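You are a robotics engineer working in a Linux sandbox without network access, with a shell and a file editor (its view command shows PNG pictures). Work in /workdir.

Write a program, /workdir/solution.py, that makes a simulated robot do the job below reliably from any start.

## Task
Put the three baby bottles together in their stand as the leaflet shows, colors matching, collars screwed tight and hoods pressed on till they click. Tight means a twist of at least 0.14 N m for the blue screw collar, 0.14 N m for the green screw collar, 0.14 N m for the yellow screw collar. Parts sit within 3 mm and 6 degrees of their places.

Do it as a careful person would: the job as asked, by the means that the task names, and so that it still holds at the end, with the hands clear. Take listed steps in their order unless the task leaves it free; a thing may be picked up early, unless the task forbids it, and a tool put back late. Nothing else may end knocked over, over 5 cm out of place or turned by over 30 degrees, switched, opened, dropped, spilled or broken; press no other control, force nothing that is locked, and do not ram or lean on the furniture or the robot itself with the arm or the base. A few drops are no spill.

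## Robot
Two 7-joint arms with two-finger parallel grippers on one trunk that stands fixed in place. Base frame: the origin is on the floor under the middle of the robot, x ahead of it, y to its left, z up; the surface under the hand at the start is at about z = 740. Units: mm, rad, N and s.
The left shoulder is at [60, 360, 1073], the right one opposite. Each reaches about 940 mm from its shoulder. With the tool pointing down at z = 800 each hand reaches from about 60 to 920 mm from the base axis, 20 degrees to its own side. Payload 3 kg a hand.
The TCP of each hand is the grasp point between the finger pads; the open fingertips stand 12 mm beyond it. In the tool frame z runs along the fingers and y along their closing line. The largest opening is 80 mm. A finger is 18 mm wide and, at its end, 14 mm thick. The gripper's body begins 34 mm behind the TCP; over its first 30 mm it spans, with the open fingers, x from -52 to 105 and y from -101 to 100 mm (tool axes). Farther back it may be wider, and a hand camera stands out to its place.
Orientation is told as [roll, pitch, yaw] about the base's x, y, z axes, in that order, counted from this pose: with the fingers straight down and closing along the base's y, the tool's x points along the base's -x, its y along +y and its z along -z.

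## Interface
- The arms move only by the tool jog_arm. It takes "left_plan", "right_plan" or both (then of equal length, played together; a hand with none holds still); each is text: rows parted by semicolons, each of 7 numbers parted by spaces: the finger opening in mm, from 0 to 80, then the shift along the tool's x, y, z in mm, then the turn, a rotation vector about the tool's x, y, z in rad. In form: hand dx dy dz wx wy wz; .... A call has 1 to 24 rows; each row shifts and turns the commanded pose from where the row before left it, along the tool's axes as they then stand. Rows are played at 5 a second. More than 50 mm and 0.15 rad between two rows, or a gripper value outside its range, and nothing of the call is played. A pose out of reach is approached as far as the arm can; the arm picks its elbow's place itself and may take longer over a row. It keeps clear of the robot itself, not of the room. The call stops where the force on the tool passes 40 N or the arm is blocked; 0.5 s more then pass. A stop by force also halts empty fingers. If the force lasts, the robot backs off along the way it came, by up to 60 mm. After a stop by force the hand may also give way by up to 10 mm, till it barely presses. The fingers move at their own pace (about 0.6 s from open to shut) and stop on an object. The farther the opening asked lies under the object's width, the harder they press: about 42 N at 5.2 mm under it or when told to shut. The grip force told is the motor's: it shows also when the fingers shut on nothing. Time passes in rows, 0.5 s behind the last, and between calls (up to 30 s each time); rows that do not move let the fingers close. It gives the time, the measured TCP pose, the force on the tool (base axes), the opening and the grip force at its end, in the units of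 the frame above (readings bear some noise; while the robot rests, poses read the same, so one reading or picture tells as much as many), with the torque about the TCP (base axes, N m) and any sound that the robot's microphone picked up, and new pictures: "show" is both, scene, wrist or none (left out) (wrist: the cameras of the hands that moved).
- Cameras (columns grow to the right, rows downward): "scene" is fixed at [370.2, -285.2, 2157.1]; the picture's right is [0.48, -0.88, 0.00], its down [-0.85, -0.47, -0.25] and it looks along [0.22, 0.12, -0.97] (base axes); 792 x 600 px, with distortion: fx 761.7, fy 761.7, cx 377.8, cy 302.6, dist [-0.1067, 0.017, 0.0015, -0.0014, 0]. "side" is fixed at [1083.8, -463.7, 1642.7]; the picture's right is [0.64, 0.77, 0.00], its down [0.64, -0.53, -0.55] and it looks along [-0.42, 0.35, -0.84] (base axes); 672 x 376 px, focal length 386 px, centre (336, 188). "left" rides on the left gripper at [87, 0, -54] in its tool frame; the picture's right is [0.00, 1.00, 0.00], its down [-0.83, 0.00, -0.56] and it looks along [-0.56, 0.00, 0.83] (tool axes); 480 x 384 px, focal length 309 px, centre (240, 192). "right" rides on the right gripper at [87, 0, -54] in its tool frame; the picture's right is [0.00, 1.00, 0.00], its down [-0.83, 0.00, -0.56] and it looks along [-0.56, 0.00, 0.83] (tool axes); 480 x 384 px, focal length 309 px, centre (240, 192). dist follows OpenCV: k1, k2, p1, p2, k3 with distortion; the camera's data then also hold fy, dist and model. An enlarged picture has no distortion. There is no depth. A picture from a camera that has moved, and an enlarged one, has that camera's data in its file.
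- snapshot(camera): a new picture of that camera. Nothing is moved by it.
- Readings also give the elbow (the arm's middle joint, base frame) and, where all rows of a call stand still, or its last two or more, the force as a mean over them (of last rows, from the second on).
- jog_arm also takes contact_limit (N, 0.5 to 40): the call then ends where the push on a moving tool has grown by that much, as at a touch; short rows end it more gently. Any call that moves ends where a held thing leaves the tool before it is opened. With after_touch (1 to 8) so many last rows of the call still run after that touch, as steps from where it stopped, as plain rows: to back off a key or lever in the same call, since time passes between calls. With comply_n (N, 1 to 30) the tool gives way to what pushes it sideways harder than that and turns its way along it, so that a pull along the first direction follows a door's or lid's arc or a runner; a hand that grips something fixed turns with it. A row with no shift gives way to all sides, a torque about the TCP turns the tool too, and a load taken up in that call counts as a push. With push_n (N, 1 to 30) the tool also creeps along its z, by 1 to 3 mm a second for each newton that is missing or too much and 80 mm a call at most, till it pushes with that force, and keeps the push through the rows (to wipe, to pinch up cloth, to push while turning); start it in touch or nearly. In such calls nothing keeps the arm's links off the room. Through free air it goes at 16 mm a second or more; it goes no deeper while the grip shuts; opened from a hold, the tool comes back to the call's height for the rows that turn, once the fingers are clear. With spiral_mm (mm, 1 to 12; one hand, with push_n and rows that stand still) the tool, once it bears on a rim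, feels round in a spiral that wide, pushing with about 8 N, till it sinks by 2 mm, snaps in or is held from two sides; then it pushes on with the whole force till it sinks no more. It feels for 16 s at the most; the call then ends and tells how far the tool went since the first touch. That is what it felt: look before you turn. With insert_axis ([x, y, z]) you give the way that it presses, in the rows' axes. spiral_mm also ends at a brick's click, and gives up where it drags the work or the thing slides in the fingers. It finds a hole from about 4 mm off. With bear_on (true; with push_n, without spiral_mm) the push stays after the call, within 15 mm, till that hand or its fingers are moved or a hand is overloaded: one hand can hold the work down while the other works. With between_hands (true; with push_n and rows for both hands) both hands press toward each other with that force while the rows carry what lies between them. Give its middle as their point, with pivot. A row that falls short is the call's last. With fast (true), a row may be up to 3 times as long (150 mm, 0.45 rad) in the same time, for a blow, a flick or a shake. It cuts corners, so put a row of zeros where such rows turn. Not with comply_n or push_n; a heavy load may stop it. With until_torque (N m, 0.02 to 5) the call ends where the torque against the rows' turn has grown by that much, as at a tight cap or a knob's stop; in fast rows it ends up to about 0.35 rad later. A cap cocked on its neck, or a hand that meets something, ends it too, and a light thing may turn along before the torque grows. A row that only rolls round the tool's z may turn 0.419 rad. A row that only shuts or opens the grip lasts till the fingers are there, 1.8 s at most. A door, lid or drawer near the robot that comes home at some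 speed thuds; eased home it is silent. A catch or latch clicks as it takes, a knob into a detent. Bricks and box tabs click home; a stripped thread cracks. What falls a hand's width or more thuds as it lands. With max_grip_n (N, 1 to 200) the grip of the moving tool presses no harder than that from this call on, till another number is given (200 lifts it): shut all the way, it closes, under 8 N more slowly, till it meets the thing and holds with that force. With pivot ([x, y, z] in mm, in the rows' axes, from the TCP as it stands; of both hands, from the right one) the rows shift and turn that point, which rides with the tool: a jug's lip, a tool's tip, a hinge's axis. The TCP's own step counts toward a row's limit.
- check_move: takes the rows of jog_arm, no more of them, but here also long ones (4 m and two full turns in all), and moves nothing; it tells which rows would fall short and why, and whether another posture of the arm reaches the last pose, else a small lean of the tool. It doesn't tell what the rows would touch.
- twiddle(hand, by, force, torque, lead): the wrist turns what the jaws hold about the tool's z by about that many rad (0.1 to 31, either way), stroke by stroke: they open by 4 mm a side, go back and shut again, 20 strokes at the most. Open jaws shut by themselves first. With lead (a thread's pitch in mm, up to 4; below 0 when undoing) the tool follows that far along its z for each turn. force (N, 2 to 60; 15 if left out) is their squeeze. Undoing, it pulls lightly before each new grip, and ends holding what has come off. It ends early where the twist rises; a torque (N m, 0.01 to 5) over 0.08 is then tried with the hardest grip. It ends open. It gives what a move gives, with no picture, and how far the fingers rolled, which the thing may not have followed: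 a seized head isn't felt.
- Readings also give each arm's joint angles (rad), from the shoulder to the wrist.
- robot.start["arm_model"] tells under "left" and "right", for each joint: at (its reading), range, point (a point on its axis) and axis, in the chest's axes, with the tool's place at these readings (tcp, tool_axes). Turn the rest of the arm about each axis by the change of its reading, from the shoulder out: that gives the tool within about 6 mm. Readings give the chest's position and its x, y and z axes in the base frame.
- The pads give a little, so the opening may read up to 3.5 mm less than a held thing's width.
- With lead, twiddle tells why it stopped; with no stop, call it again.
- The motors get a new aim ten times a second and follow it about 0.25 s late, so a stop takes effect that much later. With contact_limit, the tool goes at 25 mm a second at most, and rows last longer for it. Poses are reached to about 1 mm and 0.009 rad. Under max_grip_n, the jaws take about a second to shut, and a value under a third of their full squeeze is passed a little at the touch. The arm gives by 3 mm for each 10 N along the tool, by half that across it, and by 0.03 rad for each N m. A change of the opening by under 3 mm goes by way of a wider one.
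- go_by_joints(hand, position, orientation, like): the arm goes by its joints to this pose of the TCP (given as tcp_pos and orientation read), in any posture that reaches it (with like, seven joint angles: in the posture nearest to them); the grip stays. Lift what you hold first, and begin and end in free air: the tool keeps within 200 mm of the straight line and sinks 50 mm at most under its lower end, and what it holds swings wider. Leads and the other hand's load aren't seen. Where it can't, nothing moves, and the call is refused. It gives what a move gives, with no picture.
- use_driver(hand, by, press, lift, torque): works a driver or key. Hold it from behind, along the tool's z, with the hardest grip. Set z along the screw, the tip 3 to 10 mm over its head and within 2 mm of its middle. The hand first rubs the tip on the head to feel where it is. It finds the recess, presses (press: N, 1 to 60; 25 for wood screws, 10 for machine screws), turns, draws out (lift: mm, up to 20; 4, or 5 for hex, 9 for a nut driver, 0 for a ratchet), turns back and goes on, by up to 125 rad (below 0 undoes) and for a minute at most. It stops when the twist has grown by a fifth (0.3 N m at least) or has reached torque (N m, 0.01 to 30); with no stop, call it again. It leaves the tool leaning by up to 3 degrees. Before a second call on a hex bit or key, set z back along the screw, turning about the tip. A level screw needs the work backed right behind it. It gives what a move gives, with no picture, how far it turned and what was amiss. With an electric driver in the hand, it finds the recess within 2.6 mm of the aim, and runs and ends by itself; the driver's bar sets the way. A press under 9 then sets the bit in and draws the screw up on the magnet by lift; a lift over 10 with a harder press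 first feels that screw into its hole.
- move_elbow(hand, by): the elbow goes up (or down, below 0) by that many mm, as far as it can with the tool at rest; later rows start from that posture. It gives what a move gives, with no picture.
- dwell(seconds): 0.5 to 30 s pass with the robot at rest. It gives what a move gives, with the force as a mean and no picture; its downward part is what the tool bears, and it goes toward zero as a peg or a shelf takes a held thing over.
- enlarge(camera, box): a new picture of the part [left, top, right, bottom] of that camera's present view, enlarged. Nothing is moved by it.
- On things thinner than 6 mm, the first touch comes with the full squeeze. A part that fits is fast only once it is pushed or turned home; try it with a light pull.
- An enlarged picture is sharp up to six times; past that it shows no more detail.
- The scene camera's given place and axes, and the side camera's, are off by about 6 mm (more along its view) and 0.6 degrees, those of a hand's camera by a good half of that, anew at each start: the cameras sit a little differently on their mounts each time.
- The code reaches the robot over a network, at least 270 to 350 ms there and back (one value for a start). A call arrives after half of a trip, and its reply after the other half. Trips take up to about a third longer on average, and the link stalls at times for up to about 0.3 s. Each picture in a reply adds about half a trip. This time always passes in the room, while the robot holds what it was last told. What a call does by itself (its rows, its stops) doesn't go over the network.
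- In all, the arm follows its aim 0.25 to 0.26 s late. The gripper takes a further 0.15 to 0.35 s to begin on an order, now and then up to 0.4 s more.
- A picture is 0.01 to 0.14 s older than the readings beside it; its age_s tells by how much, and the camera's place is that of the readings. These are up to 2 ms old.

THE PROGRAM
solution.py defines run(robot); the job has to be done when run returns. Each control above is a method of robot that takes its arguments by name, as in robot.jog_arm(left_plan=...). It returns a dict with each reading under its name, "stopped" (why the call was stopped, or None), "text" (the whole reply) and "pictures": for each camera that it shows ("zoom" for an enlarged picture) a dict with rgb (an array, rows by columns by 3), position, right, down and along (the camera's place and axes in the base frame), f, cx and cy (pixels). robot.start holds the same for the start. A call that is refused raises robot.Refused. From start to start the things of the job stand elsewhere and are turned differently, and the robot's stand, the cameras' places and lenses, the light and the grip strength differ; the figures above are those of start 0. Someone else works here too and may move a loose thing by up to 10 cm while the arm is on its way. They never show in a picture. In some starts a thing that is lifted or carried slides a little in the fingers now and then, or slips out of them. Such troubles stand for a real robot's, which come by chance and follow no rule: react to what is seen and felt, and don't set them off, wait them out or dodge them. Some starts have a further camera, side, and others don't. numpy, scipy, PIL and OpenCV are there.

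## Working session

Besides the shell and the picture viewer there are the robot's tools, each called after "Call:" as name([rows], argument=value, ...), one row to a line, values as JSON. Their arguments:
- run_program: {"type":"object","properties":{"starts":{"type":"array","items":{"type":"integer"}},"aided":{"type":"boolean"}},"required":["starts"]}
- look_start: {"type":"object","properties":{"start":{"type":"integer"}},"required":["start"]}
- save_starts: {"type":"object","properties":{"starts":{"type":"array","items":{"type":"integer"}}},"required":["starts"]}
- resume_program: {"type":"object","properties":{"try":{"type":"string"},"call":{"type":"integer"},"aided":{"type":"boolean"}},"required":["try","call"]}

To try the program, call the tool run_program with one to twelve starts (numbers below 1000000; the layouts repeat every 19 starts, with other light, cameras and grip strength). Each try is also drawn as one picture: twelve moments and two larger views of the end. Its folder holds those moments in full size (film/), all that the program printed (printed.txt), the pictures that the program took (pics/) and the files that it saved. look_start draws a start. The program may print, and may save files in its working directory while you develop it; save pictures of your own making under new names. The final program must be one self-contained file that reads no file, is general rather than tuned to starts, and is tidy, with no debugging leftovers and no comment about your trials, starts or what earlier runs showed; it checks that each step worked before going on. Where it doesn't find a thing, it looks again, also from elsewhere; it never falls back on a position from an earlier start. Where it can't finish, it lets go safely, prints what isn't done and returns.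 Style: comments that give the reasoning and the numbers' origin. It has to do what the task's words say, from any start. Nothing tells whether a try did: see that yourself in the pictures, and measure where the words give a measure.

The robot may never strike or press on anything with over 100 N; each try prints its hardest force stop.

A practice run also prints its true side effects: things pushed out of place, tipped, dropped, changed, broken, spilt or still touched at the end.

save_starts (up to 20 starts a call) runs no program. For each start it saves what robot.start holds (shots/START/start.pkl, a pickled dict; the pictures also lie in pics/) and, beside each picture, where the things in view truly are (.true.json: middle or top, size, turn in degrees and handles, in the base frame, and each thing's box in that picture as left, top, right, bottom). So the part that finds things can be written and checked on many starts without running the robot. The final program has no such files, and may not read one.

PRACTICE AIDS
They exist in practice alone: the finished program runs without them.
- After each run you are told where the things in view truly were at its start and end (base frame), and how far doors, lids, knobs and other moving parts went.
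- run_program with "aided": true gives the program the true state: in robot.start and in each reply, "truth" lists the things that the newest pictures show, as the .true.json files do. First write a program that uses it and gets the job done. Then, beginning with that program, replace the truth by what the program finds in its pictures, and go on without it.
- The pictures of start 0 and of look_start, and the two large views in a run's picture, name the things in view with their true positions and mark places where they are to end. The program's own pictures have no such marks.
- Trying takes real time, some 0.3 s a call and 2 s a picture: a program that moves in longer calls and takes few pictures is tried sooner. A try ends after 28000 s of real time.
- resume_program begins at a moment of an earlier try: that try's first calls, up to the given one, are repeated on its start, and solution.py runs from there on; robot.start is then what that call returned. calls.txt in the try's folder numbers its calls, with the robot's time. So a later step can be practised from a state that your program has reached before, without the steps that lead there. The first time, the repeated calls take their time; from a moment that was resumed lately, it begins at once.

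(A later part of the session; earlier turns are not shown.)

```bash
cd /workdir; cat src/00_head.py src/10_things.py src/30_arm.py
```

```text
"""Put three baby bottles together in their stand.

The leaflet's order is kept: bottles into the rings of their colour, nipples
onto the necks, collars screwed on, hoods pressed on. Every part is a turned
body of one colour, so it is found and measured by fitting its known outline
to the colour edges in the hand cameras' pictures.

Units are mm, rad and N, in the base frame unless a name says otherwise.
"""
import collections
import contextlib
import copy
import itertools
from dataclasses import dataclass, replace

import cv2
import numpy as np
from scipy.ndimage import map_coordinates
from scipy.spatial.transform import Rotation

TABLE = 740.0
UP = np.array([0.0, 0.0, 1.0])
COLOURS = ("blue", "green", "yellow")


class Trouble(Exception):
    """A step did not go as planned; the caller may try it afresh."""


def unit(vector):
    return vector / np.linalg.norm(vector)


def turn(rotation_vector):
    return cv2.Rodrigues(np.asarray(rotation_vector, float))[0]


def turn_between(a, b):
    """The smallest rotation that takes the unit vector a to b."""
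    axis = np.array([a[1] * b[2] - a[2] * b[1], a[2] * b[0] - a[0] * b[2], a[0] * b[1] - a[1] * b[0]])
    sine = np.linalg.norm(axis)
    if sine < 1e-9:
        return np.eye(3) if a @ b > 0 else turn(np.pi * unit(np.cross(a, [0.6, 0.8, 0.0])))
    return turn(axis / sine * np.arctan2(sine, a @ b))


def lean_between(a, b):
    """That rotation as a rotation vector."""
    return Rotation.from_matrix(turn_between(a, b)).as_rotvec()


def heading(angle):
    return np.array([np.cos(angle), np.sin(angle), 0.0])


def gap(a, b):
    """The level distance between two points."""
    return float(np.hypot(a[0] - b[0], a[1] - b[1]))


def wrap(angle):
    return (angle + np.pi) % (2 * np.pi) - np.pi


# --------------------------------------------------------------------------
# The things
# --------------------------------------------------------------------------

def circles(profile, count=48):
    """Points on the circles (radius, height) of a turned body."""
    angle = np.linspace(0, 2 * np.pi, count, endpoint=False)
    return np.vstack([np.c_[r * np.cos(angle), r * np.sin(angle), np.full(count, z)]
                      for r, z in profile])


class Shape:
    """A turned body, as measured in close-up pictures.

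    `coloured` lists its coloured convex pieces, `clear` those of no colour, and
    `bore` the circles of a hole that one can look through. `crisp` is the share
    of its outline that shows as an edge of its colour.
    """

    def __init__(self, radius, height, coloured, clear=(), bore=(), crisp=1.0):
        self.radius, self.height, self.crisp = radius, height, crisp
        self.pieces = [circles(piece) for piece in coloured]
        self.clear = [circles(piece) for piece in clear]
        self.surface = np.vstack(self.pieces + self.clear)
        self.bore = [circles([circle]) for circle in bore]
        heights = [z for piece in coloured for _, z in piece]
        self.coloured_middle = (min(heights) + max(heights)) / 2


SHAPES = {
    "base": Shape(28, 6, [[(28, 0), (28, 6)]]),    # twelve of these cover the stand's 236 x 84 mm base
    "ring": Shape(29.6, 22, [[(29.6, 0), (29.6, 22)]], bore=[(26.5, 0), (26.5, 22)]),
    "bottle": Shape(24.5, 108, [[(25, 25), (25, 55)]], bore=[(25, 25), (25, 55)],
                    clear=[[(22, 0), (24.5, 4), (24.5, 86), (18.5, 96)], [(18.5, 96), (18.5, 108)]]),
    "nipple": Shape(17, 42, [[(12.6, 0), (12.6, 6)], [(16.8, 6), (16.8, 8.4)],
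                             [(13.3, 8.4), (13.3, 17), (11.2, 24), (5.8, 29.5)],
                             [(5.2, 29.5), (5.7, 37.5), (3.8, 41)]]),
    "collar": Shape(24, 16, [[(23.8, 0), (23.8, 10.5)], [(19.9, 10.5), (19.9, 16)]],
                    bore=[(14, 16), (19, 0)]),
    # The hood's gloss pales its flanks, so its colour fades out, or ends 1 mm short of them.
    "hood": Shape(24.5, 44, [[(24.4, 0), (24.2, 3)], [(22.9, 3), (22.4, 26), (20.2, 34.5), (15, 41.7)]], crisp=0.75),
}


@dataclass(eq=False)
class Thing:
    """A part or a ring: `foot` is the middle of its underside, `axis` points to its top."""
    kind: str
    colour: str
    foot: np.ndarray
    axis: np.ndarray = None
    lost: bool = False    # it is somewhere else, or may have tumbled

    def __post_init__(self):
        self.shape = SHAPES[self.kind]
        self.axis = UP if self.axis is None else self.axis

    def __str__(self):
        return self.kind if self.kind == "nipple" else f"{self.colour} {self.kind}"

    def place(self, points):
        """Points of the thing's own frame in the base frame."""
        if self.axis[2] == 1:
            return self.foot + points
        return self.foot + points @ turn_between(UP, self.axis).T

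    def at(self, height):
        return self.foot + height * self.axis

    @property
    def middle(self):
        return self.at(self.shape.height / 2)

    @property
    def tilt(self):
        return float(np.arccos(np.clip(self.axis[2], -1, 1)))

    @property
    def stands(self):
        return self.axis[2] == 1 and self.foot[2] == TABLE and not self.lost

    @property
    def top(self):
        return max(self.foot[2], self.at(self.shape.height)[2]) + self.shape.radius * np.hypot(*self.axis[:2])

    @property
    def bottom(self):
        return self.place(self.shape.surface)[:, 2].min()

    @property
    def footprint(self):
        """The radius of an upright post about its middle that contains it."""
        return np.hypot(self.shape.radius + self.shape.height / 2 * abs(self.axis[2]) * np.hypot(*self.axis[:2]),
                        self.shape.height / 2 * (1 - self.axis[2] ** 2))

    def hides(self, eye, points):
        """Which of the points lie behind it, taken as a slightly slimmer cylinder (a bottle without its neck)."""
        start, rays = eye - self.foot, points - eye
        height, climbs = start @ self.axis, rays @ self.axis
        ends = np.array([[0], [min(self.shape.height, 90)]])
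        enter, leave = np.sort(np.clip((ends - height) / (climbs + 1e-9), 0, 1), axis=0)
        start, rays = start - height * self.axis, rays - climbs[:, None] * self.axis
        nearest = np.clip(-(rays @ start) / (np.sum(rays * rays, axis=1) + 1e-9), enter, leave)
        return (enter < leave) & (np.linalg.norm(start + nearest[:, None] * rays, axis=1) < self.shape.radius - 1.5)

    def moved(self, shift, tip=(0, 0, 0), about=None):
        """A copy, tipped by a rotation vector about a point and then shifted."""
        rotation, about = turn(tip), self.foot if about is None else about
        return replace(self, foot=about + rotation @ (self.foot - about) + shift, axis=rotation @ self.axis)


@dataclass
class Leaflet:
    """The leaflet, an A3 sheet that leans back on a prop, as an obstacle."""
    middle: np.ndarray    # of its front edge on the table
    facing: float         # the direction in which it leans away

    WIDTH, HEIGHT, DEPTH, LEAN = 420, 265, 193, 0.47

    def clearance(self, points):
        x, y, z = np.moveaxis(points - self.middle, -1, 0)
        behind = x * np.cos(self.facing) + y * np.sin(self.facing)
        aside = y * np.cos(self.facing) - x * np.sin(self.facing)
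        before_sheet = z * np.sin(self.LEAN) - behind * np.cos(self.LEAN)
        # The prop's feet stand out 15 mm at the sides.
        return np.max([before_sheet, np.abs(aside) - self.WIDTH / 2 - 15, z - self.HEIGHT,
                       behind - self.DEPTH], axis=0)

    def hides(self, view, point):
        return self.clearance(np.linspace(view.position, point, 100)).min() < 0


# --------------------------------------------------------------------------
# Moving
# --------------------------------------------------------------------------

TOOL_DOWN = np.diag([-1.0, 1.0, -1.0])
GIVE = 0.55    # mm that the commanded pose lies deeper than the tool for each newton of push
TOUCH = 4      # N; well over the 1.5 N that the force reading wanders
EMPTY = 4      # mm; fingers shut farther than this hold nothing, as no part is thinner than 10 mm
SPARE_OPENING = 14    # mm; 7 to each side of a part


@dataclass
class Pose:
    """A pose of the tool: turned by `yaw` while it points down, then tipped by the rotation vector `lean`."""
    position: np.ndarray
    yaw: float
    lean: np.ndarray

    @classmethod
    def tilted(cls, position, yaw, tilt=0.0):
        """Tipped about the closing line, so the pads stay upright; above 0 the camera's side goes down."""
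        return cls(np.array(position, float), yaw, tilt * heading(yaw - np.pi / 2))

    @property
    def axes(self):
        return turn(self.lean) @ turn(self.yaw * UP) @ TOOL_DOWN

    def shifted(self, shift):
        return replace(self, position=self.position + shift)

    def at_height(self, height):
        return replace(self, position=np.array([*self.position[:2], height]))

    def drawn_back(self, distance):
        return self.shifted(-distance * self.axes[:, 2])

    def towards(self, other, share):
        return Pose(self.position + share * (other.position - self.position),
                    self.yaw + share * (other.yaw - self.yaw), self.lean + share * (other.lean - self.lean))

    def twist_to(self, other):
        return abs(other.yaw - self.yaw) + np.linalg.norm(other.lean - self.lean)

    def carry(self, thing):
        """A thing given in the tool's frame, in the base frame."""
        return replace(thing, foot=self.position + self.axes @ thing.foot, axis=self.axes @ thing.axis)

    def take(self, thing):
        """A thing given in the base frame, in the tool's frame."""
        return replace(thing, foot=(thing.foot - self.position) @ self.axes, axis=thing.axis @ self.axes)


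class Arm:
    """One arm with its hand and camera."""

    # From the arm's model: the lengths from shoulder to elbow and on to the wrist.
    UPPER_ARM, FOREARM = 326.5, 392.5

    def __init__(self, robot, side):
        self.robot, self.side = robot, side
        self.sign = 1 if side == "left" else -1
        self.shoulder = np.array([60.0, 360.0 * self.sign, 1073.0])
        self.camera_error = np.zeros(6)
        self.table_colour = None
        self.sightings = []    # its first pictures of the table
        self.held = None       # the thing between the fingers, in the tool's frame
        self.heard = ""
        self.read(robot.start)
        self.opening = min(self.width, 80.0)

    # ---- what the arm can do

    def bearing(self, point):
        return np.arctan2(point[1] - self.shoulder[1], point[0] - self.shoulder[0])

    def middle_yaw(self, point):
        """The yaw at which the last joint is in the middle of its +-2.87 rad."""
        return self.bearing(point) - self.sign * np.pi / 4

    def wrist(self, pose):
        """By the arm's model it lies 207 mm behind the TCP, and 88 mm off the tool's axis toward the shoulder."""
        along = pose.axes[:, 2]
        flange = pose.position - 207 * along
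        inward = self.shoulder - flange
        return flange + 88 * unit(inward - (inward @ along) * along)

    def reserve(self, pose):
        """How much farther the arm could stretch at this pose."""
        return self.UPPER_ARM + self.FOREARM - np.linalg.norm(self.wrist(pose) - self.shoulder)

    def highest_elbow(self, wrist):
        """Where the elbow is when it is raised: the middle of the circle it can swing on, and the way up from there."""
        distance = min(np.linalg.norm(wrist - self.shoulder), self.UPPER_ARM + self.FOREARM - 0.1)
        line = unit(wrist - self.shoulder)
        along = (distance ** 2 + self.UPPER_ARM ** 2 - self.FOREARM ** 2) / (2 * distance)
        return self.shoulder + along * line, np.sqrt(self.UPPER_ARM ** 2 - along ** 2) * unit(UP - line[2] * line)

    def pose_of(self, position, axes):
        lean = lean_between(-UP, axes[:, 2])
        level = turn(lean).T @ axes @ TOOL_DOWN
        middle = self.middle_yaw(position)
        return Pose(np.array(position, float), middle + wrap(np.arctan2(level[1, 0], level[0, 0]) - middle), lean)

    # ---- readings

    def read(self, reply, as_planned=False):
        self.heard += " ".join(line for line in reply["text"].splitlines() if line.startswith("heard"))
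        self.force = np.array(reply.get(f"{self.side}_mean force", reply[f"{self.side}_contact_force"]), float)
        self.width = reply[f"{self.side}_width"]
        self.elbow = np.array(reply[f"{self.side}_elbow"], float)
        axes = Rotation.from_euler("xyz", reply[f"{self.side}_orientation"]).as_matrix() @ TOOL_DOWN
        self.pose = self.pose_of(reply[f"{self.side}_tcp_pos"], axes)
        # Rows start from the commanded pose, which isn't told. Counting the rows gives it best, since the
        # joints' play keeps the tool up to 3 mm from it; after a stop or a push only the readings tell.
        self.push = self.force[2] if self.force[2] > 2 else 0.0
        felt = self.pose.shifted(-GIVE * self.push * UP)
        if not as_planned or np.linalg.norm(self.aim.position - felt.position) > 6 or self.aim.twist_to(felt) > 0.02:
            self.aim = felt

    @property
    def clicked(self):
        return "snap" in self.heard or "click" in self.heard

    def look(self):
        view = View(self.robot.snapshot(camera=self.side)["pictures"][self.side])
        if self.table_colour is None:
            self.table_colour = view.table_colour()
        view.sort_colours(self.table_colour)
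        return view.corrected(self.camera_error)

    # ---- moves

    def play(self, poses, opening=None, **options):
        """Play one row for each pose; gives why the arm was stopped, or None."""
        self.opening = float(np.clip(self.opening if opening is None else opening, 0, 80))
        for first in range(0, len(poses), 24):
            rows, before = [], self.aim
            for pose in poses[first:first + 24]:
                axes = self.aim.axes
                row = [self.opening, *((pose.position - self.aim.position) @ axes),
                       *Rotation.from_matrix(axes.T @ pose.axes).as_rotvec()]
                rows.append(" ".join(f"{value:.5f}" for value in row))
                self.aim = pose
            try:
                reply = self.robot.jog_arm(**{f"{self.side}_plan": "; ".join(rows)}, **options)
            except self.robot.Refused as refusal:
                self.aim = before
                raise Trouble(f"the {self.side} arm refused a move ({refusal})") from refusal
            stopped = reply["stopped"]
            self.read(reply, as_planned=not stopped and "push_n" not in options)
            if self.held and (self.width < EMPTY or "left the tool" in (stopped or "")):
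                raise Trouble(f"the {self.held} slipped in the {self.side} hand")
            if stopped:
                return stopped
        return None

    def path(self, corners, stride, twist=0.14):
        """Poses in straight lines through the corners. The arm follows late, so it rests for a row at sharp ones."""
        poses, last, direction = [], self.aim, np.zeros(3)
        for corner in corners:
            leg = corner.position - last.position
            rows = max(np.linalg.norm(leg) / stride, last.twist_to(corner) / twist)
            if rows > 1e-3:
                if leg @ direction < 0.7 * np.linalg.norm(leg) * np.linalg.norm(direction):
                    poses.append(last)
                count = int(np.ceil(rows))
                poses += [last.towards(corner, (k + 1) / count) for k in range(count)]
                last, direction = corner, leg
        return poses + [last, last]

    def move(self, corners, opening=None, stride=48):
        """Move through free air; with a part at half the speed, so it doesn't fly far if it slips."""
        goal = corners[-1]
        # The rows run along the tool's axes, which are known to 0.02 rad.
        allowance = 10 + 0.02 * np.linalg.norm(goal.position - self.aim.position)
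        stopped = self.play(self.path(corners, min(stride, 25) if self.held else stride), opening)
        if stopped:
            raise Trouble(f"the {self.side} arm was {stopped}")
        if np.linalg.norm(self.pose.position - goal.position) > allowance or self.pose.twist_to(goal) > 0.07:
            raise Trouble(f"the {self.side} arm fell short of its goal")

    def raise_elbow(self):
        """The elbow creeps sideways from move to move; left alone, the forearm would come down among the parts."""
        middle, upward = self.highest_elbow(self.wrist(self.pose))
        if unit(self.elbow - middle) @ unit(upward) < np.cos(0.5):
            try:
                self.read(self.robot.move_elbow(hand=self.side, by=float((middle + upward - self.elbow)[2] + 5)), True)
            except self.robot.Refused:
                print(f"The {self.side} elbow can't be raised here.")

    def roll(self, yaw):
        """Turn an upright hand on the spot, which the robot allows to go three times as fast."""
        if self.play(self.path([replace(self.aim, yaw=yaw)], 1, 0.4)):
            raise Trouble(f"the {self.side} hand was stopped as it turned")

    def feel(self, goal, limit=TOUCH, stride=10):
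        """Move slowly until the push has grown by `limit`; tells whether it touched something."""
        stopped = self.play(self.path([goal], stride), contact_limit=limit)
        if stopped and "force" not in stopped:
            raise Trouble(f"the {self.side} arm was {stopped}")
        return bool(stopped)

    def approach(self, offset, goal, clear, exact, side=UP):
        """Bring the tool's point `offset` to `goal` from one side; tells whether something was touched on the way.

        The joints' play stays where it is as long as the arm keeps going one way, so the aim
        is corrected in steps, to be within `exact` mm of the line at `clear` mm before the goal.
        """
        def miss(height):
            return goal + height * side - self.pose.position - self.pose.axes @ offset

        for step, height in enumerate((clear + 14, clear + 8, clear + 3)):
            if step > 0 and np.linalg.norm(np.cross(miss(height), side)) < exact:
                break
            if self.feel(self.aim.shifted(miss(height))):
                return True
        return self.feel(self.aim.shifted(miss(0)), stride=3)

    def grip(self, opening, force=200):
        self.play([self.aim], opening, max_grip_n=force)

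    def release(self):
        """Take the push off first, so the hand doesn't drop when it opens."""
        self.held = None
        if self.push:
            self.play([self.aim.shifted(GIVE * (self.push - 1) * UP)] * 2)
        if self.opening == 0:
            self.grip(self.width + SPARE_OPENING)
```

```bash
cd /workdir; cat src/40_plan.py src/50_table.py
```

```text
# --------------------------------------------------------------------------
# Planning
# --------------------------------------------------------------------------

@dataclass
class Handling:
    height: float            # of the TCP over the part's foot
    width: float             # that the part has there
    seat: float              # height of its foot over the table when it has been put in its place
    low_grip: float = 0      # where a fallen one is taken, to leave its top free for the other hand
    high_grip: tuple = ()    # between which heights that hand finds straight sides


# The fingertips stand 12 mm beyond the TCP and the palm 34 mm behind it. The bottle is taken
# just under its shoulder, the nipple just over its flange, the collar by its ribbed band and the
# hood so high that the palm passes over the hoods beside it.
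HANDLING = {
    "ring": Handling(18, 59, 6),
    "bottle": Handling(85, 49, 6, 40, (85, 92)),
    "nipple": Handling(23, 26.5, 108, 4, (42, 45)),
    "collar": Handling(15, 47.5, 110, 5, (15, 18)),
    "hood": Handling(26, 47.5, 114.5, 4, (26, 36)),
}


def opening_for(kind):
    return HANDLING[kind].width + SPARE_OPENING


def box_points(x, y, z, spacing):
    """Points on the surface of a box with these ranges."""
    ranges = [np.linspace(*span, int(np.ceil((span[1] - span[0]) / spacing)) + 1) for span in (x, y, z)]
    points = np.array(list(itertools.product(*ranges)))
    return points[np.any([np.isin(points[:, k], span) for k, span in enumerate((x, y, z))], axis=0)]


# The hand in the tool's frame, from the task's figures and from pictures of it:
# the body, which widens toward the back, the box at its one side and the camera at the other.
HAND_BODY = np.vstack([box_points((-22, 22), (-102, 102), (-46, -34), 12),
                       box_points((-31, 31), (-102, 102), (-130, -58), 26),
                       box_points((-56, -32), (-18, 18), (-88, -44), 15),
                       box_points((30, 110), (-18, 18), (-110, -44), 17)])
# A finger is 14 mm thick at its tip and 26 mm at the palm.
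FINGER = np.array([(x * half, y * thick, z)
                   for z, half, thick in ((12, 9, 14), (0, 9.5, 17), (-17, 10, 21.5), (-34, 11, 26))
                   for x in (-1, 0, 1) for y in (0, 0.5, 1)])


def hand_points(pose, opening):
    finger = FINGER + [0, opening / 2, 0]
    return pose.position + np.vstack([finger, finger * [1, -1, 1], HAND_BODY]) @ pose.axes.T


def clears_table(points):
    """The table's height is known well, so the hand's points may come nearer to it than to other things."""
    return points[:, 2].min() >= TABLE + 1 and points[-len(HAND_BODY):, 2].min() >= TABLE + 6


class Obstacles:
    """Things as upright posts, and the leaflet.

    None of them overhangs, so a hand that is clear somewhere is clear all the way up from there.
    """

    def __init__(self, things, leaflet):
        self.leaflet = leaflet
        # A lying bottle is too long for one post, so it is a row of balls.
        posts = [(*thing.at(height)[:2], 30, thing.at(height)[2] + 30) for thing in things
                 if thing.kind == "bottle" and thing.tilt > 0.1 for height in (10, 32, 54, 76, 98)]
        posts += [(*thing.middle[:2], thing.footprint, thing.top) for thing in things
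                  if thing.kind != "bottle" or thing.tilt <= 0.1]
        self.posts = np.array(posts).reshape(-1, 4)

    def clearance(self, points):
        """Each point's distance from the nearest obstacle."""
        middle = points.mean(axis=0)
        span = np.linalg.norm(points[:, :2] - middle[:2], axis=1).max()
        x, y, radius, top = self.posts[np.linalg.norm(self.posts[:, :2] - middle[:2], axis=1) < span + 100].T
        beside = np.hypot(points[:, :1] - x, points[:, 1:2] - y) - radius
        nearest = np.maximum(beside, points[:, 2:] - top).min(axis=1, initial=100)
        return np.minimum(nearest, self.leaflet.clearance(points)) if self.leaflet else nearest

    def room(self, arm, pose, opening, held=None):
        """The least distance of the hand, the forearm and a held thing from the obstacles."""
        points = hand_points(pose, opening)
        if not clears_table(points):
            return 0.0
        # The wrist and the forearm are some 110 mm thick, and bulge out by 130 mm along the wrist's hinge.
        wrist, along = arm.wrist(pose), pose.axes[:, 2]
        inward = unit(sum(arm.highest_elbow(wrist)) - wrist)
        hinge = unit(np.cross(inward, along))
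        balls = np.array([wrist + back * inward + aside * hinge for back in (0, 50, 100, 150, 200)
                          for aside in (-78, -39, 0, 39, 78)] + [pose.position - back * along for back in (150, 200)])
        room = min(self.clearance(points).min(), self.clearance(balls).min() - 54, balls[:, 2].min() - TABLE - 54)
        if held:
            rims = circles([(held.shape.radius, share * held.shape.height) for share in (0, 0.33, 0.67, 1)], 12)
            # On the way it may slide down in the fingers, by some 20 mm before they lose it.
            room = min(room, self.clearance(pose.carry(held).place(rims) - 20 * UP).min())
        return room


LEAST_ROOM = 5         # twice what the joints' play and a thing's measured place add up to
AMPLE_ROOM = 14
LEAST_RESERVE = 6      # what the arm's model is good to
AMPLE_RESERVE = 16     # with less the elbow is nearly straight, and swings far for a small step
HOVER = 70             # from this far over a grip, the camera has the part in the middle of its picture
# A tilted hand reaches up to 90 mm farther, and leans away from what stands beside a part.
TILTS = (0.0, 0.15, -0.15, 0.3, -0.3, 0.4, -0.4, 0.48, -0.48, 0.56, -0.56, 0.7, -0.7)


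@dataclass
class Grip:
    """A way for one arm to take or put down a part."""
    arm: Arm
    pose: Pose
    opening: float
    cost: float = 0.0
    tilt: float = 0.0
    square: bool = True    # the fingers close straight across the part's axis


def finger_depth(tilt):
    """How far under the TCP a tilted finger's corner is."""
    return 12 * np.cos(tilt) + 9 * abs(np.sin(tilt))


def grip_pose(thing, yaw, tilt=0.0):
    """The pose that takes an upright thing; a tilted finger's corner goes no lower than an upright one's tip."""
    return Pose.tilted(thing.foot + (HANDLING[thing.kind].height + finger_depth(tilt) - 12) * UP, yaw, tilt)


def placing(held, foot, yaw):
    """The pose, at this yaw, that rests the held thing on `foot`.

    The hand leans to make it upright, or as far as the table allows if it will tip onto its foot from there.
    """
    level = Pose.tilted(np.zeros(3), yaw)
    lean = lean_between(level.axes @ held.axis, UP)
    needed = np.linalg.norm(lean) + 1e-9
    tipping = 0.95 * np.arctan(2 * held.shape.radius / held.shape.height)
    for tilt in [min(needed, most) for most in (0.75, 0.42) if needed - most < tipping] + [0]:
        pose = replace(level, lean=lean * tilt / needed)
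        thing = pose.carry(held)
        pose = pose.shifted(foot - [*thing.middle[:2], thing.bottom])
        if clears_table(hand_points(pose, 0)):
            return pose
    # It has been pushed up between the fingers, so it has to drop the last few mm.
    return pose.at_height(TABLE + finger_depth(0) + 1.5)


def yaws(arm, point):
    """The yaws that keep the last joint 0.3 rad from its ends."""
    return arm.middle_yaw(point) + np.linspace(-2.55, 2.55, 35)


def reaches(arm, pose, reserve=LEAST_RESERVE):
    return min(arm.reserve(pose), arm.reserve(pose.shifted(HOVER * UP))) >= reserve


def best_of(grips, obstacles):
    """The least awkward of the grips that are within reach and leave room; None if there is none.

    Little room counts most; besides, the camera is best kept on the robot's side, away from the leaflet.
    """
    def rated(grip):
        cost = (grip.cost + 10 * abs(grip.tilt) + 0.5 * max(AMPLE_RESERVE - grip.arm.reserve(grip.pose), 0)
                + 1.5 * abs(grip.pose.yaw - grip.arm.bearing(grip.pose.position)))
        return replace(grip, cost=cost)

    best = None
    for grip in sorted(map(rated, grips), key=lambda grip: grip.cost):
        if best and best.cost <= grip.cost:
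            break
        if reaches(grip.arm, grip.pose):
            room = obstacles.room(grip.arm, grip.pose, grip.opening)
            grip.cost += max(AMPLE_ROOM - room, 0)
            if room >= LEAST_ROOM and (best is None or grip.cost < best.cost):
                best = grip
    return best


def upright_grips(arms, thing, tilts=(0.0,)):
    return [Grip(arm, grip_pose(thing, yaw, tilt), opening_for(thing.kind), tilt=tilt)
            for arm in arms if gap(arm.shoulder, thing.foot) < 940 for tilt in tilts for yaw in yaws(arm, thing.foot)]


def resting_grips(arm, held, foot):
    return [Grip(arm, placing(held, foot, yaw), opening_for(held.kind)) for yaw in yaws(arm, foot)]


def fallen_grips(arms, part):
    """Grips from above on a part that lies or leans.

    Cheapest are those from which the other hand can take it over: square, near its foot, and with the
    camera over that end. Any other only serves to bring it out into the open.
    """
    shape, handling = part.shape, HANDLING[part.kind]
    spots = [(handling.low_grip if part.tilt > 1.2 else handling.height, 0)]
    spots += [(share * shape.height, 25) for share in ((0.15, 0.55, 0.75, 0.93) if part.kind == "bottle" else (0.5,))]
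    on_its_side = np.hypot(*part.axis[:2]) > 0.35
    toward_top = np.arctan2(part.axis[1], part.axis[0])
    for arm, (height, cost) in itertools.product(arms, spots):
        middle = arm.middle_yaw(part.foot)
        for askew in np.arange(-15, 17) * np.pi / 16:
            yaw = middle + wrap(toward_top + askew - middle)
            across = abs(np.sin(askew)) if on_its_side else 0
            # The fingers turn a part that is slightly askew straight as they shut.
            square = across < 0.25
            opening = 2 * shape.radius + shape.height * across + SPARE_OPENING
            if abs(yaw - middle) > 2.7 or not (square or cost and part.kind != "bottle"):
                continue
            extra = 20 * across + 25 * (on_its_side and abs(askew) > 0.3 and not cost)
            for tilt in TILTS if cost else TILTS[:5]:
                point = part.at(height)
                # The fingertips stay off the table, and the palm off the part.
                point[2] = max(point[2], TABLE + finger_depth(tilt) + 2.5, min(part.top, point[2] + 40) - 28)
                yield Grip(arm, Pose.tilted(point, yaw, tilt), min(opening, 80), cost + extra, tilt, square)


def centred(held, square):
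    """A thing in the tool's frame once the pads have pushed it into their middle and, if `square`, straight."""
    axis = unit(held.axis * [1, 0, 1]) if square else held.axis
    height = -held.foot @ held.axis
    return replace(held, foot=held.at(height) * [1, 0, 1] - height * axis, axis=axis)


def second_grip(held):
    """At what height and yaw a second hand can take a held part from its top; None if it can't or needn't."""
    height, highest = HANDLING[held.kind].high_grip
    if held.axis[2] > 0.74:
        # Upside down in the first hand, it is taken from the opposite side with the fingers crossed.
        return height, 0.0
    # Else the fingers close side by side, the second pair's tips 3 mm short of the first pair.
    height = max(height, ((FINGER - held.foot) @ held.axis).max() + 15)
    across = held.axis[2] > -0.22 and held.axis[0] < 0    # and the first hand's camera is out of the way
    return (height, np.pi / 2) if across and height <= highest else None


def route(arm, goal, obstacles):
    """The corners of a way to the goal: a straight line as seen from above, over one hump.

    A held part stays as low as it safely can, so it doesn't fall far if it slips.
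    """
    start = arm.aim
    count = 2 + int(max(gap(start.position, goal.position) / 24, start.twist_to(goal) / 0.14))
    poses = [start.towards(goal, k / count) for k in range(count + 1)]
    heights = []
    for pose in poses:
        height = min(start.position[2], goal.position[2]) if arm.held else pose.position[2]
        while (obstacles.room(arm, pose.at_height(height), arm.opening, arm.held) < 12
               or arm.held and pose.at_height(height).carry(arm.held).bottom < TABLE + 12):
            height += 6
            if height > TABLE + 420:
                raise Trouble(f"there is no free way for the {arm.side} arm")
        heights.append(height)
    # Each height is reached one step early and kept one step longer.
    rising = np.maximum.accumulate([start.position[2], *heights, heights[-1]])[2:]
    falling = np.maximum.accumulate([goal.position[2], *heights[::-1], heights[0]])[:1:-1]
    corners = [pose.at_height(height) for pose, height in zip(poses, np.minimum(rising, falling))]
    corners[0] = start.at_height(max(corners[0].position[2], start.position[2]))
    # Corners on a straight stretch would only slow the arm down.
    bends = np.abs(np.diff([corner.position[2] for corner in corners], 2)) > 0.01
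    return [corners[0], *itertools.compress(corners[1:-1], bends), corners[-1], goal]


# --------------------------------------------------------------------------
# What is where
# --------------------------------------------------------------------------

RING_PITCH = 76.0
ORDER = ("bottle", "nipple", "collar", "hood")
WANTED = [(kind, colour) for kind in ("ring", "bottle", "collar", "hood") for colour in COLOURS]
WANTED += [("nipple", "amber")] * 3


class Table:
    """The loose parts, the stand with what has been put on it, and the leaflet."""

    def __init__(self, things, leaflet):
        self.leaflet = leaflet
        self.loose = [thing for thing in things if thing.kind != "ring"]
        # The rings are moulded in a row, so they are set exactly on their common line.
        rings = [thing for thing in things if thing.kind == "ring"]
        first, last = max(itertools.combinations(rings, 2), key=lambda pair: gap(pair[0].foot, pair[1].foot))
        middle, line = np.mean([ring.foot for ring in rings], axis=0), unit(last.foot - first.foot)
        rings.sort(key=lambda ring: ring.foot @ line)
        self.stacks = {ring.colour: [replace(ring, foot=middle + (k - 1) * RING_PITCH * line)]
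                       for k, ring in enumerate(rings)}
        # Whatever lies between the things that stand on the table is table too.
        self.top = cv2.convexHull(np.float32([thing.foot[:2] for thing in self.loose + self.base()]))

    @property
    def rings(self):
        return [stack[0] for stack in self.stacks.values()]

    @property
    def stand_place(self):
        """The x and y of its middle, and the direction of its row."""
        first, middle, last = (ring.foot for ring in self.rings)
        return np.array([*middle[:2], np.arctan2(last[1] - first[1], last[0] - first[0])])

    @property
    def mounted(self):
        return [thing for stack in self.stacks.values() for thing in stack]

    @property
    def known(self):
        return [thing for thing in self.loose if not thing.lost] + self.mounted

    @property
    def standing(self):
        return [thing for thing in self.loose if thing.stands]

    def base(self, rings=None):
        first, middle, last = (ring.foot for ring in rings or self.rings)
        line = unit(last - first)
        return [Thing("base", "white", middle * [1, 1, 0] + TABLE * UP + u * line + v * np.cross(UP, line))
                for u in np.linspace(-98, 98, 6) for v in (-21, 21)]

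    def obstacles(self, without=(), filled=False):
        """What is in the hand's way now or, if `filled`, once the three bottles are finished."""
        things = self.known + self.base()
        if filled:
            things = [thing for thing in things if thing.kind != "bottle"]
            things += [self.seated("hood", colour) for colour in self.stacks]
        return Obstacles([thing for thing in things if thing not in without], self.leaflet)

    def seated(self, kind, colour):
        """A part where it is to go: in the ring, or on the bottle once that stands there."""
        under = self.stacks[colour][:2][-1]
        return Thing(kind, "amber" if kind == "nipple" else colour,
                     np.array([*under.foot[:2], TABLE + HANDLING[kind].seat]))

    def free_spots(self, part, keep_clear):
        """Places on the table with room for a part, the nearest and least crowded first."""
        others = [thing for thing in self.loose if thing is not part and not thing.lost]
        spots = []
        for x, y in itertools.product(range(480, 860, 14), range(-560, 561, 14)):
            foot = np.array([x, y, TABLE])
            nearest = min([gap(foot, thing.middle) - thing.footprint for thing in others], default=100)
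            inside = cv2.pointPolygonTest(self.top, (x, y), True)
            aloof = min(gap(foot, thing.middle) for thing in [*self.rings, *keep_clear])
            # A part's radius and an open finger beside it make 45 mm.
            if nearest > 36 and aloof > 80 and inside > -5:
                crowding = max(56 - nearest, 0) + 0.5 * max(125 - aloof, 0) + max(15 - inside, 0)
                spots.append((gap(foot, part.foot) + 10 * crowding, foot))
        return [foot for _, foot in sorted(spots, key=lambda spot: spot[0])]

    # ---- the loose parts in pictures

    def notice(self, view):
        """Bring the loose parts up to date with a picture; gives those that it shows for sure."""
        sure = []
        for thing in self.loose:
            if not thing.lost and view.shows(view.project(thing.at(thing.shape.coloured_middle))):
                seen, share = settle(view, thing)
                if share * overlap(view, seen) > 0.35:
                    thing.foot = seen.foot
                    sure.append(thing)
        for kind, colour in dict.fromkeys((thing.kind, thing.colour) for thing in self.standing if thing not in sure):
            for seen, score in detect(view, kind, colour):
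                unsure = [thing for thing in self.standing
                          if (thing.kind, thing.colour) == (kind, colour) and thing not in sure]
                thing = min(unsure, key=lambda thing: gap(thing.foot, seen.foot), default=None)
                if thing and score > 0.55 and self.could_stand(thing, seen, view):
                    thing.foot = seen.foot
                    sure.append(thing)
        return sure

    def could_stand(self, thing, seen, view):
        """A place is not believed if it is taken, or if the leaflet's pictures are in the line of sight."""
        if self.leaflet and self.leaflet.hides(view, seen.at(seen.shape.coloured_middle)):
            return False
        return gap(seen.foot, thing.foot) < 130 and all(gap(seen.foot, other.middle) > 28
                                                        for other in self.known if other is not thing)

    def stray_spots(self, view, part):
        """Where a picture shows a part's colour and nothing known accounts for it, nearest to its last place first."""
        spots = [view.on_level(pixel, TABLE + 20) for pixel in blobs(view, strays(view, part.colour))]
        spots = [spot for spot in spots if spot is not None and not (self.leaflet and self.leaflet.hides(view, spot))]
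        return sorted(spots, key=lambda spot: gap(spot, part.foot))

    def found(self, part, seen):
        """Take note of how a lost part lies; it may even have dropped into its place."""
        part.foot, part.axis, part.lost = seen.foot, seen.axis, False
        if seen.tilt < 0.15 and abs(seen.foot[2] - TABLE) < 4:
            part.foot[2], part.axis = TABLE, UP
        elif seen.tilt < 0.1 and abs(seen.foot[2] - TABLE - HANDLING[part.kind].seat) < 4 and self.adopt(part, 5):
            self.loose.remove(part)

    def adopt(self, part, within):
        """Count a part as put in its place if it is that near to a stack that is due for it; tells whether it is."""
        for colour, stack in self.stacks.items():
            seat = self.seated(part.kind, colour)
            due = seat.colour == part.colour and len(stack) == ORDER.index(part.kind) + 1
            if due and gap(part.foot, seat.foot) < within:
                stack.append(seat)
                return True
        return False

    # ---- the stand in pictures

    def move_stand(self, shift, angle):
        middle = self.rings[1].foot
        for thing in self.mounted:
            thing.foot = thing.moved([*shift[:2], 0], angle * UP, middle).foot

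    def follow_stand(self, view, colour=None):
        """Fit the stand, by its rings and the bottles' bands, to a picture; tells whether it is there.

        It takes two colours to tell how the stand is turned, but the one `colour` will do if it hasn't moved.
        A band counts half, since alone it would fit a bottle anywhere.
        """
        marks = [thing for stack in self.stacks.values() for thing in stack[:2]]
        middle = self.rings[1].foot

        def attempt(shift, angle):
            x, shares = fit(lambda x: [(view, mark.moved([*shift + x[:2], 0], (angle + x[2]) * UP, middle))
                                       for mark in marks], [15, 15, 0.15], (8, 4, 2))
            shift, angle = shift + x[:2], angle + x[2]
            scores = dict.fromkeys(COLOURS, 0.0)
            for mark, share in zip(marks, shares):
                scores[mark.colour] += share if mark.kind == "ring" else share / 2
            unmoved = colour and np.hypot(*shift) + RING_PITCH * abs(angle) < 8
            note("stand", {c: round(s, 2) for c, s in scores.items()}, shift.round(1), round(angle, 3))
            return max(sorted(scores.values())[1], scores[colour] if unmoved else 0), shift, angle

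        best = attempt(np.zeros(2), 0.0)
        if best[0] < 0.45:
            best = max([best] + [attempt(*guess) for guess in self.stand_guesses(view)], key=lambda result: result[0])
        if best[0] >= 0.45:
            self.move_stand(*best[1:])
        return best[0] >= 0.45

    def stand_guesses(self, view):
        """Shifts and turns that put two rings onto two patches of their colours."""
        middle = self.rings[1].foot
        spots = {ring: [view.on_level(pixel, ring.top - 8) for pixel in blobs(view, view.mask[ring.colour])]
                 for ring in self.rings}
        for one, other in itertools.combinations(self.rings, 2):
            for a, b in itertools.product(spots[one], spots[other]):
                if a is None or b is None or abs(gap(a, b) - gap(one.foot, other.foot)) > 20:
                    continue
                was, now = other.foot - one.foot, b - a
                angle = wrap(np.arctan2(now[1], now[0]) - np.arctan2(was[1], was[0]))
                shift = (a + b) / 2 - middle - turn(angle * UP) @ ((one.foot + other.foot) / 2 - middle)
                # With a bottle in the ring, only the near side of either shows.
                for depth in (0, 20):
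                    yield shift[:2] + depth * unit(((a + b) / 2 - view.position)[:2]), angle

    def plain_view(self, colour, yaw):
        """Whether a hand over this ring, at this yaw, sees it past the other bottles."""
        camera = self.stacks[colour][0].foot - RING_PITCH * heading(yaw)
        return all(gap(camera, stack[0].foot) > 36 for stack in self.stacks.values() if len(stack) > 1)

    def inspect(self, view, colour, level=-1):
        """Measure a bottle, which has 2 mm of play in its ring, and one part of its stack; gives that, or None."""
        stack = self.stacks[colour]
        bottle, part = stack[1], stack[level]

        def model(x):
            pairs = [(view, bottle.moved([*x[:2], 0]))]
            if part is not bottle:
                pairs.append((view, part.moved([*x[:2] + x[2:4], x[4]], [*x[5:], 0])))
            return pairs

        x, shares = fit(model, [5, 5, 0.7, 0.7, 5, 0.1, 0.1], (5, 3, 1.5))
        seen = model(x)[-1][1]
        note("inspect", part, x.round(2), shares.round(2), round(gap(bottle.foot[:2] + x[:2], stack[0].foot), 1))
        # All of a collar's or nipple's outline shows, but only some 0.7 of a band's, or of a hood's on its collar.
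        least = 0.6 if part.kind in ("collar", "nipple") else 0.3
        if shares[0] < 0.3 or shares[-1] < least or gap(bottle.foot[:2] + x[:2], stack[0].foot) > 4:
            return None
        for thing in stack[1:]:
            thing.foot = thing.foot + [*x[:2], 0]
        return seen

    def misplaced(self, views, colour):
        """How a stack's uppermost part really sits, or None if it isn't there.

        It may be cocked on the neck, or lean with its bottle, which can jam at 10 degrees in the ring.
        """
        ring, *_, top = self.stacks[colour]

        def attempt(guess):
            def model(x):
                return guess.moved(x[:3], [*x[3:], 0], guess.middle)

            x, shares = fit(lambda x: [(view, model(x)) for view in views], [5, 5, 5, 0.2, 0.2], (8, 5, 3, 1.5))
            return model(x), shares.mean()

        guesses = [top] + [top.moved(0, 0.15 * heading(k * np.pi / 4), ring.middle) for k in range(8)]
        seen, share = max(map(attempt, guesses), key=lambda result: result[1])
        note("misplaced", (seen.middle - top.middle).round(1), seen.axis.round(2), round(share, 2))
        return seen if share > 0.4 and seen.tilt < 0.4 and abs(seen.middle[2] - top.middle[2]) < 15 else None


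def take_stock(views, leaflet):
    """The wanted things that the pictures show, each where the pictures agree best, and those they don't."""
    sightings = [(thing, score) for view in views for kind, colour in dict.fromkeys(WANTED)
                 for thing, score in detect(view, kind, colour)
                 if not (leaflet and leaflet.hides(view, thing.at(thing.shape.coloured_middle)))]

    def support(thing):
        return sum(score - 0.4 for other, score in sightings
                   if (other.kind, other.colour) == (thing.kind, thing.colour) and gap(other.foot, thing.foot) < 20)

    things, missing = [], list(WANTED)
    for thing, score in sorted(sightings, key=lambda sighting: -support(sighting[0]) - sighting[1]):
        if ((thing.kind, thing.colour) in missing and support(thing) > 0.12
                and all(gap(thing.foot, other.foot) > 30 for other in things)):
            missing.remove((thing.kind, thing.colour))
            things.append(thing)
    return things, missing


def camera_error(views, things):
    """How a hand's camera really sits on its mount: the error for which each thing is in one place in all views.

    None unless one thing then fits well in two of the last three views, which are the close ones.
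    """
    error = np.zeros(6)
    # The hood's pale flanks make it the least exact mark.
    things = [thing for thing in things if thing.kind != "hood"]
    # A camera that sits 10 mm off shows near things 4 mm too wide or narrow, so the first round is lenient.
    for least in (0.1, 0.4, 0.6):
        sightings = [[] for _ in things]
        for (k, thing), view in itertools.product(enumerate(things), views):
            if gap(view.position, thing.foot) < 330 and view.shows(view.project(thing.foot), 20):
                seen, share = settle(view.corrected(error), thing, (12, 6, 3))
                if share > least and overlap(view.corrected(error), seen) > 0.6:
                    sightings[k].append((view, seen.foot))
        things = [replace(thing, foot=np.mean([foot for _, foot in own], axis=0)) if own else thing
                  for thing, own in zip(things, sightings)]
        marks = [(thing, [view for view, _ in own]) for thing, own in zip(things, sightings) if len(own) > 1]
        if not marks:
            return None

        def model(x):
            return [(view.corrected(error + x[:6]), thing.moved([*shift, 0]))
                    for (thing, own), shift in zip(marks, x[6:].reshape(-1, 2)) for view in own]

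        # The task gives the mount's error as about 3.5 mm, more along the view, and 0.35 degrees.
        x, _ = fit(model, [3.5, 3.5, 6] + [0.006] * 3 + [10, 10] * len(marks), (10, 6, 3, 1.5))
        error = error + x[:6]
    return error if any(sum(view in own for view in views[-3:]) > 1 for _, own in marks) else None
```

```bash
cd /workdir/dev; cat sub.py; cat build.sh; cat t_mc.py; cat load.py; ls /tmp/bad*.pkl
```

```text
def sub(p,*pairs):
    p='/workdir/src/'+p; s=open(p).read()
    for a,b in zip(pairs[::2],pairs[1::2]):
        assert s.count(a)==1,(p,a,s.count(a)); s=s.replace(a,b)
    open(p,'w').write(s)
#!/bin/bash
# build.sh        -> dev build with spy ; build.sh final -> plain
cd /workdir; cat src/*.py > solution.py
if [ "$1" != final ]; then cat dev/hook.py "$@" >> solution.py; else sed -i '/^ *note(.*)$/d' solution.py; fi
python3 -m py_compile solution.py && wc -l solution.py
import t_plan as P, sys, collections
from t_plan import S, np, replace
rng=np.random.default_rng(int(sys.argv[1])); N=int(sys.argv[2])
res=collections.Counter(); bad=[]
for s in range(19):
    j=P.job(s); T=j.table
    for kind in S.ORDER:
        for part in [p for p in T.loose if p.kind==kind]:
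            k=S.ORDER.index(kind)
            others=[p for p in T.loose if p is not part and S.ORDER.index(p.kind)>=k]
            fixed=T.rings+T.base()
            if k>0: fixed+=[T.seated(x,c) for c in T.stacks for x in ('bottle','nipple')]
            for _ in range(N):
                for _ in range(50):
                    d=rng.uniform(45,100)*S.heading(rng.uniform(0,6.283)); q=replace(part,foot=part.foot+d)
                    if S.Obstacles(others+fixed,T.leaflet).clearance(q.foot[None]+[0,0,3])[0]>q.shape.radius+8 and q.foot[0]>520: break
                g=S.upright_grips(j.arms,q,S.TILTS)
                if S.best_of(g,S.Obstacles(others+fixed,T.leaflet)): r='ok'
                elif S.best_of(g,S.Obstacles(fixed,T.leaflet)): r='neighbour'
                elif S.best_of(g,S.Obstacles([],T.leaflet)): r='stand'
                elif S.best_of(g,S.Obstacles([],None)): r='leaflet'
                else: r='reach'
                res[r]+=1
                if r not in('ok','neighbour'): bad.append((s,kind,r,q.foot[:2].round().tolist(),round(min(S.gap(a.shoulder,q.foot) for a in j.arms))))
print(res); import pickle; pickle.dump(bad,open(f'/tmp/bad{sys.argv[1]}.pkl','wb'))
print(collections.Counter((b[1],b[2]) for b in bad)); print(collections.Counter((b[0],b[2]) for b in bad))
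import glob,pickle,json,sys,time
def load(upto='99'):
    src=''.join(open(f).read() for f in sorted(glob.glob('/workdir/src/*.py')) if f.split('/')[-1][:2]<=upto)
    import types
    m=types.ModuleType('sol'); sys.modules['sol']=m; open('/tmp/sol.py','w').write(src); exec(compile(src,'/tmp/sol.py','exec'),m.__dict__); return m
/tmp/bad1.pkl
/tmp/bad2.pkl
```

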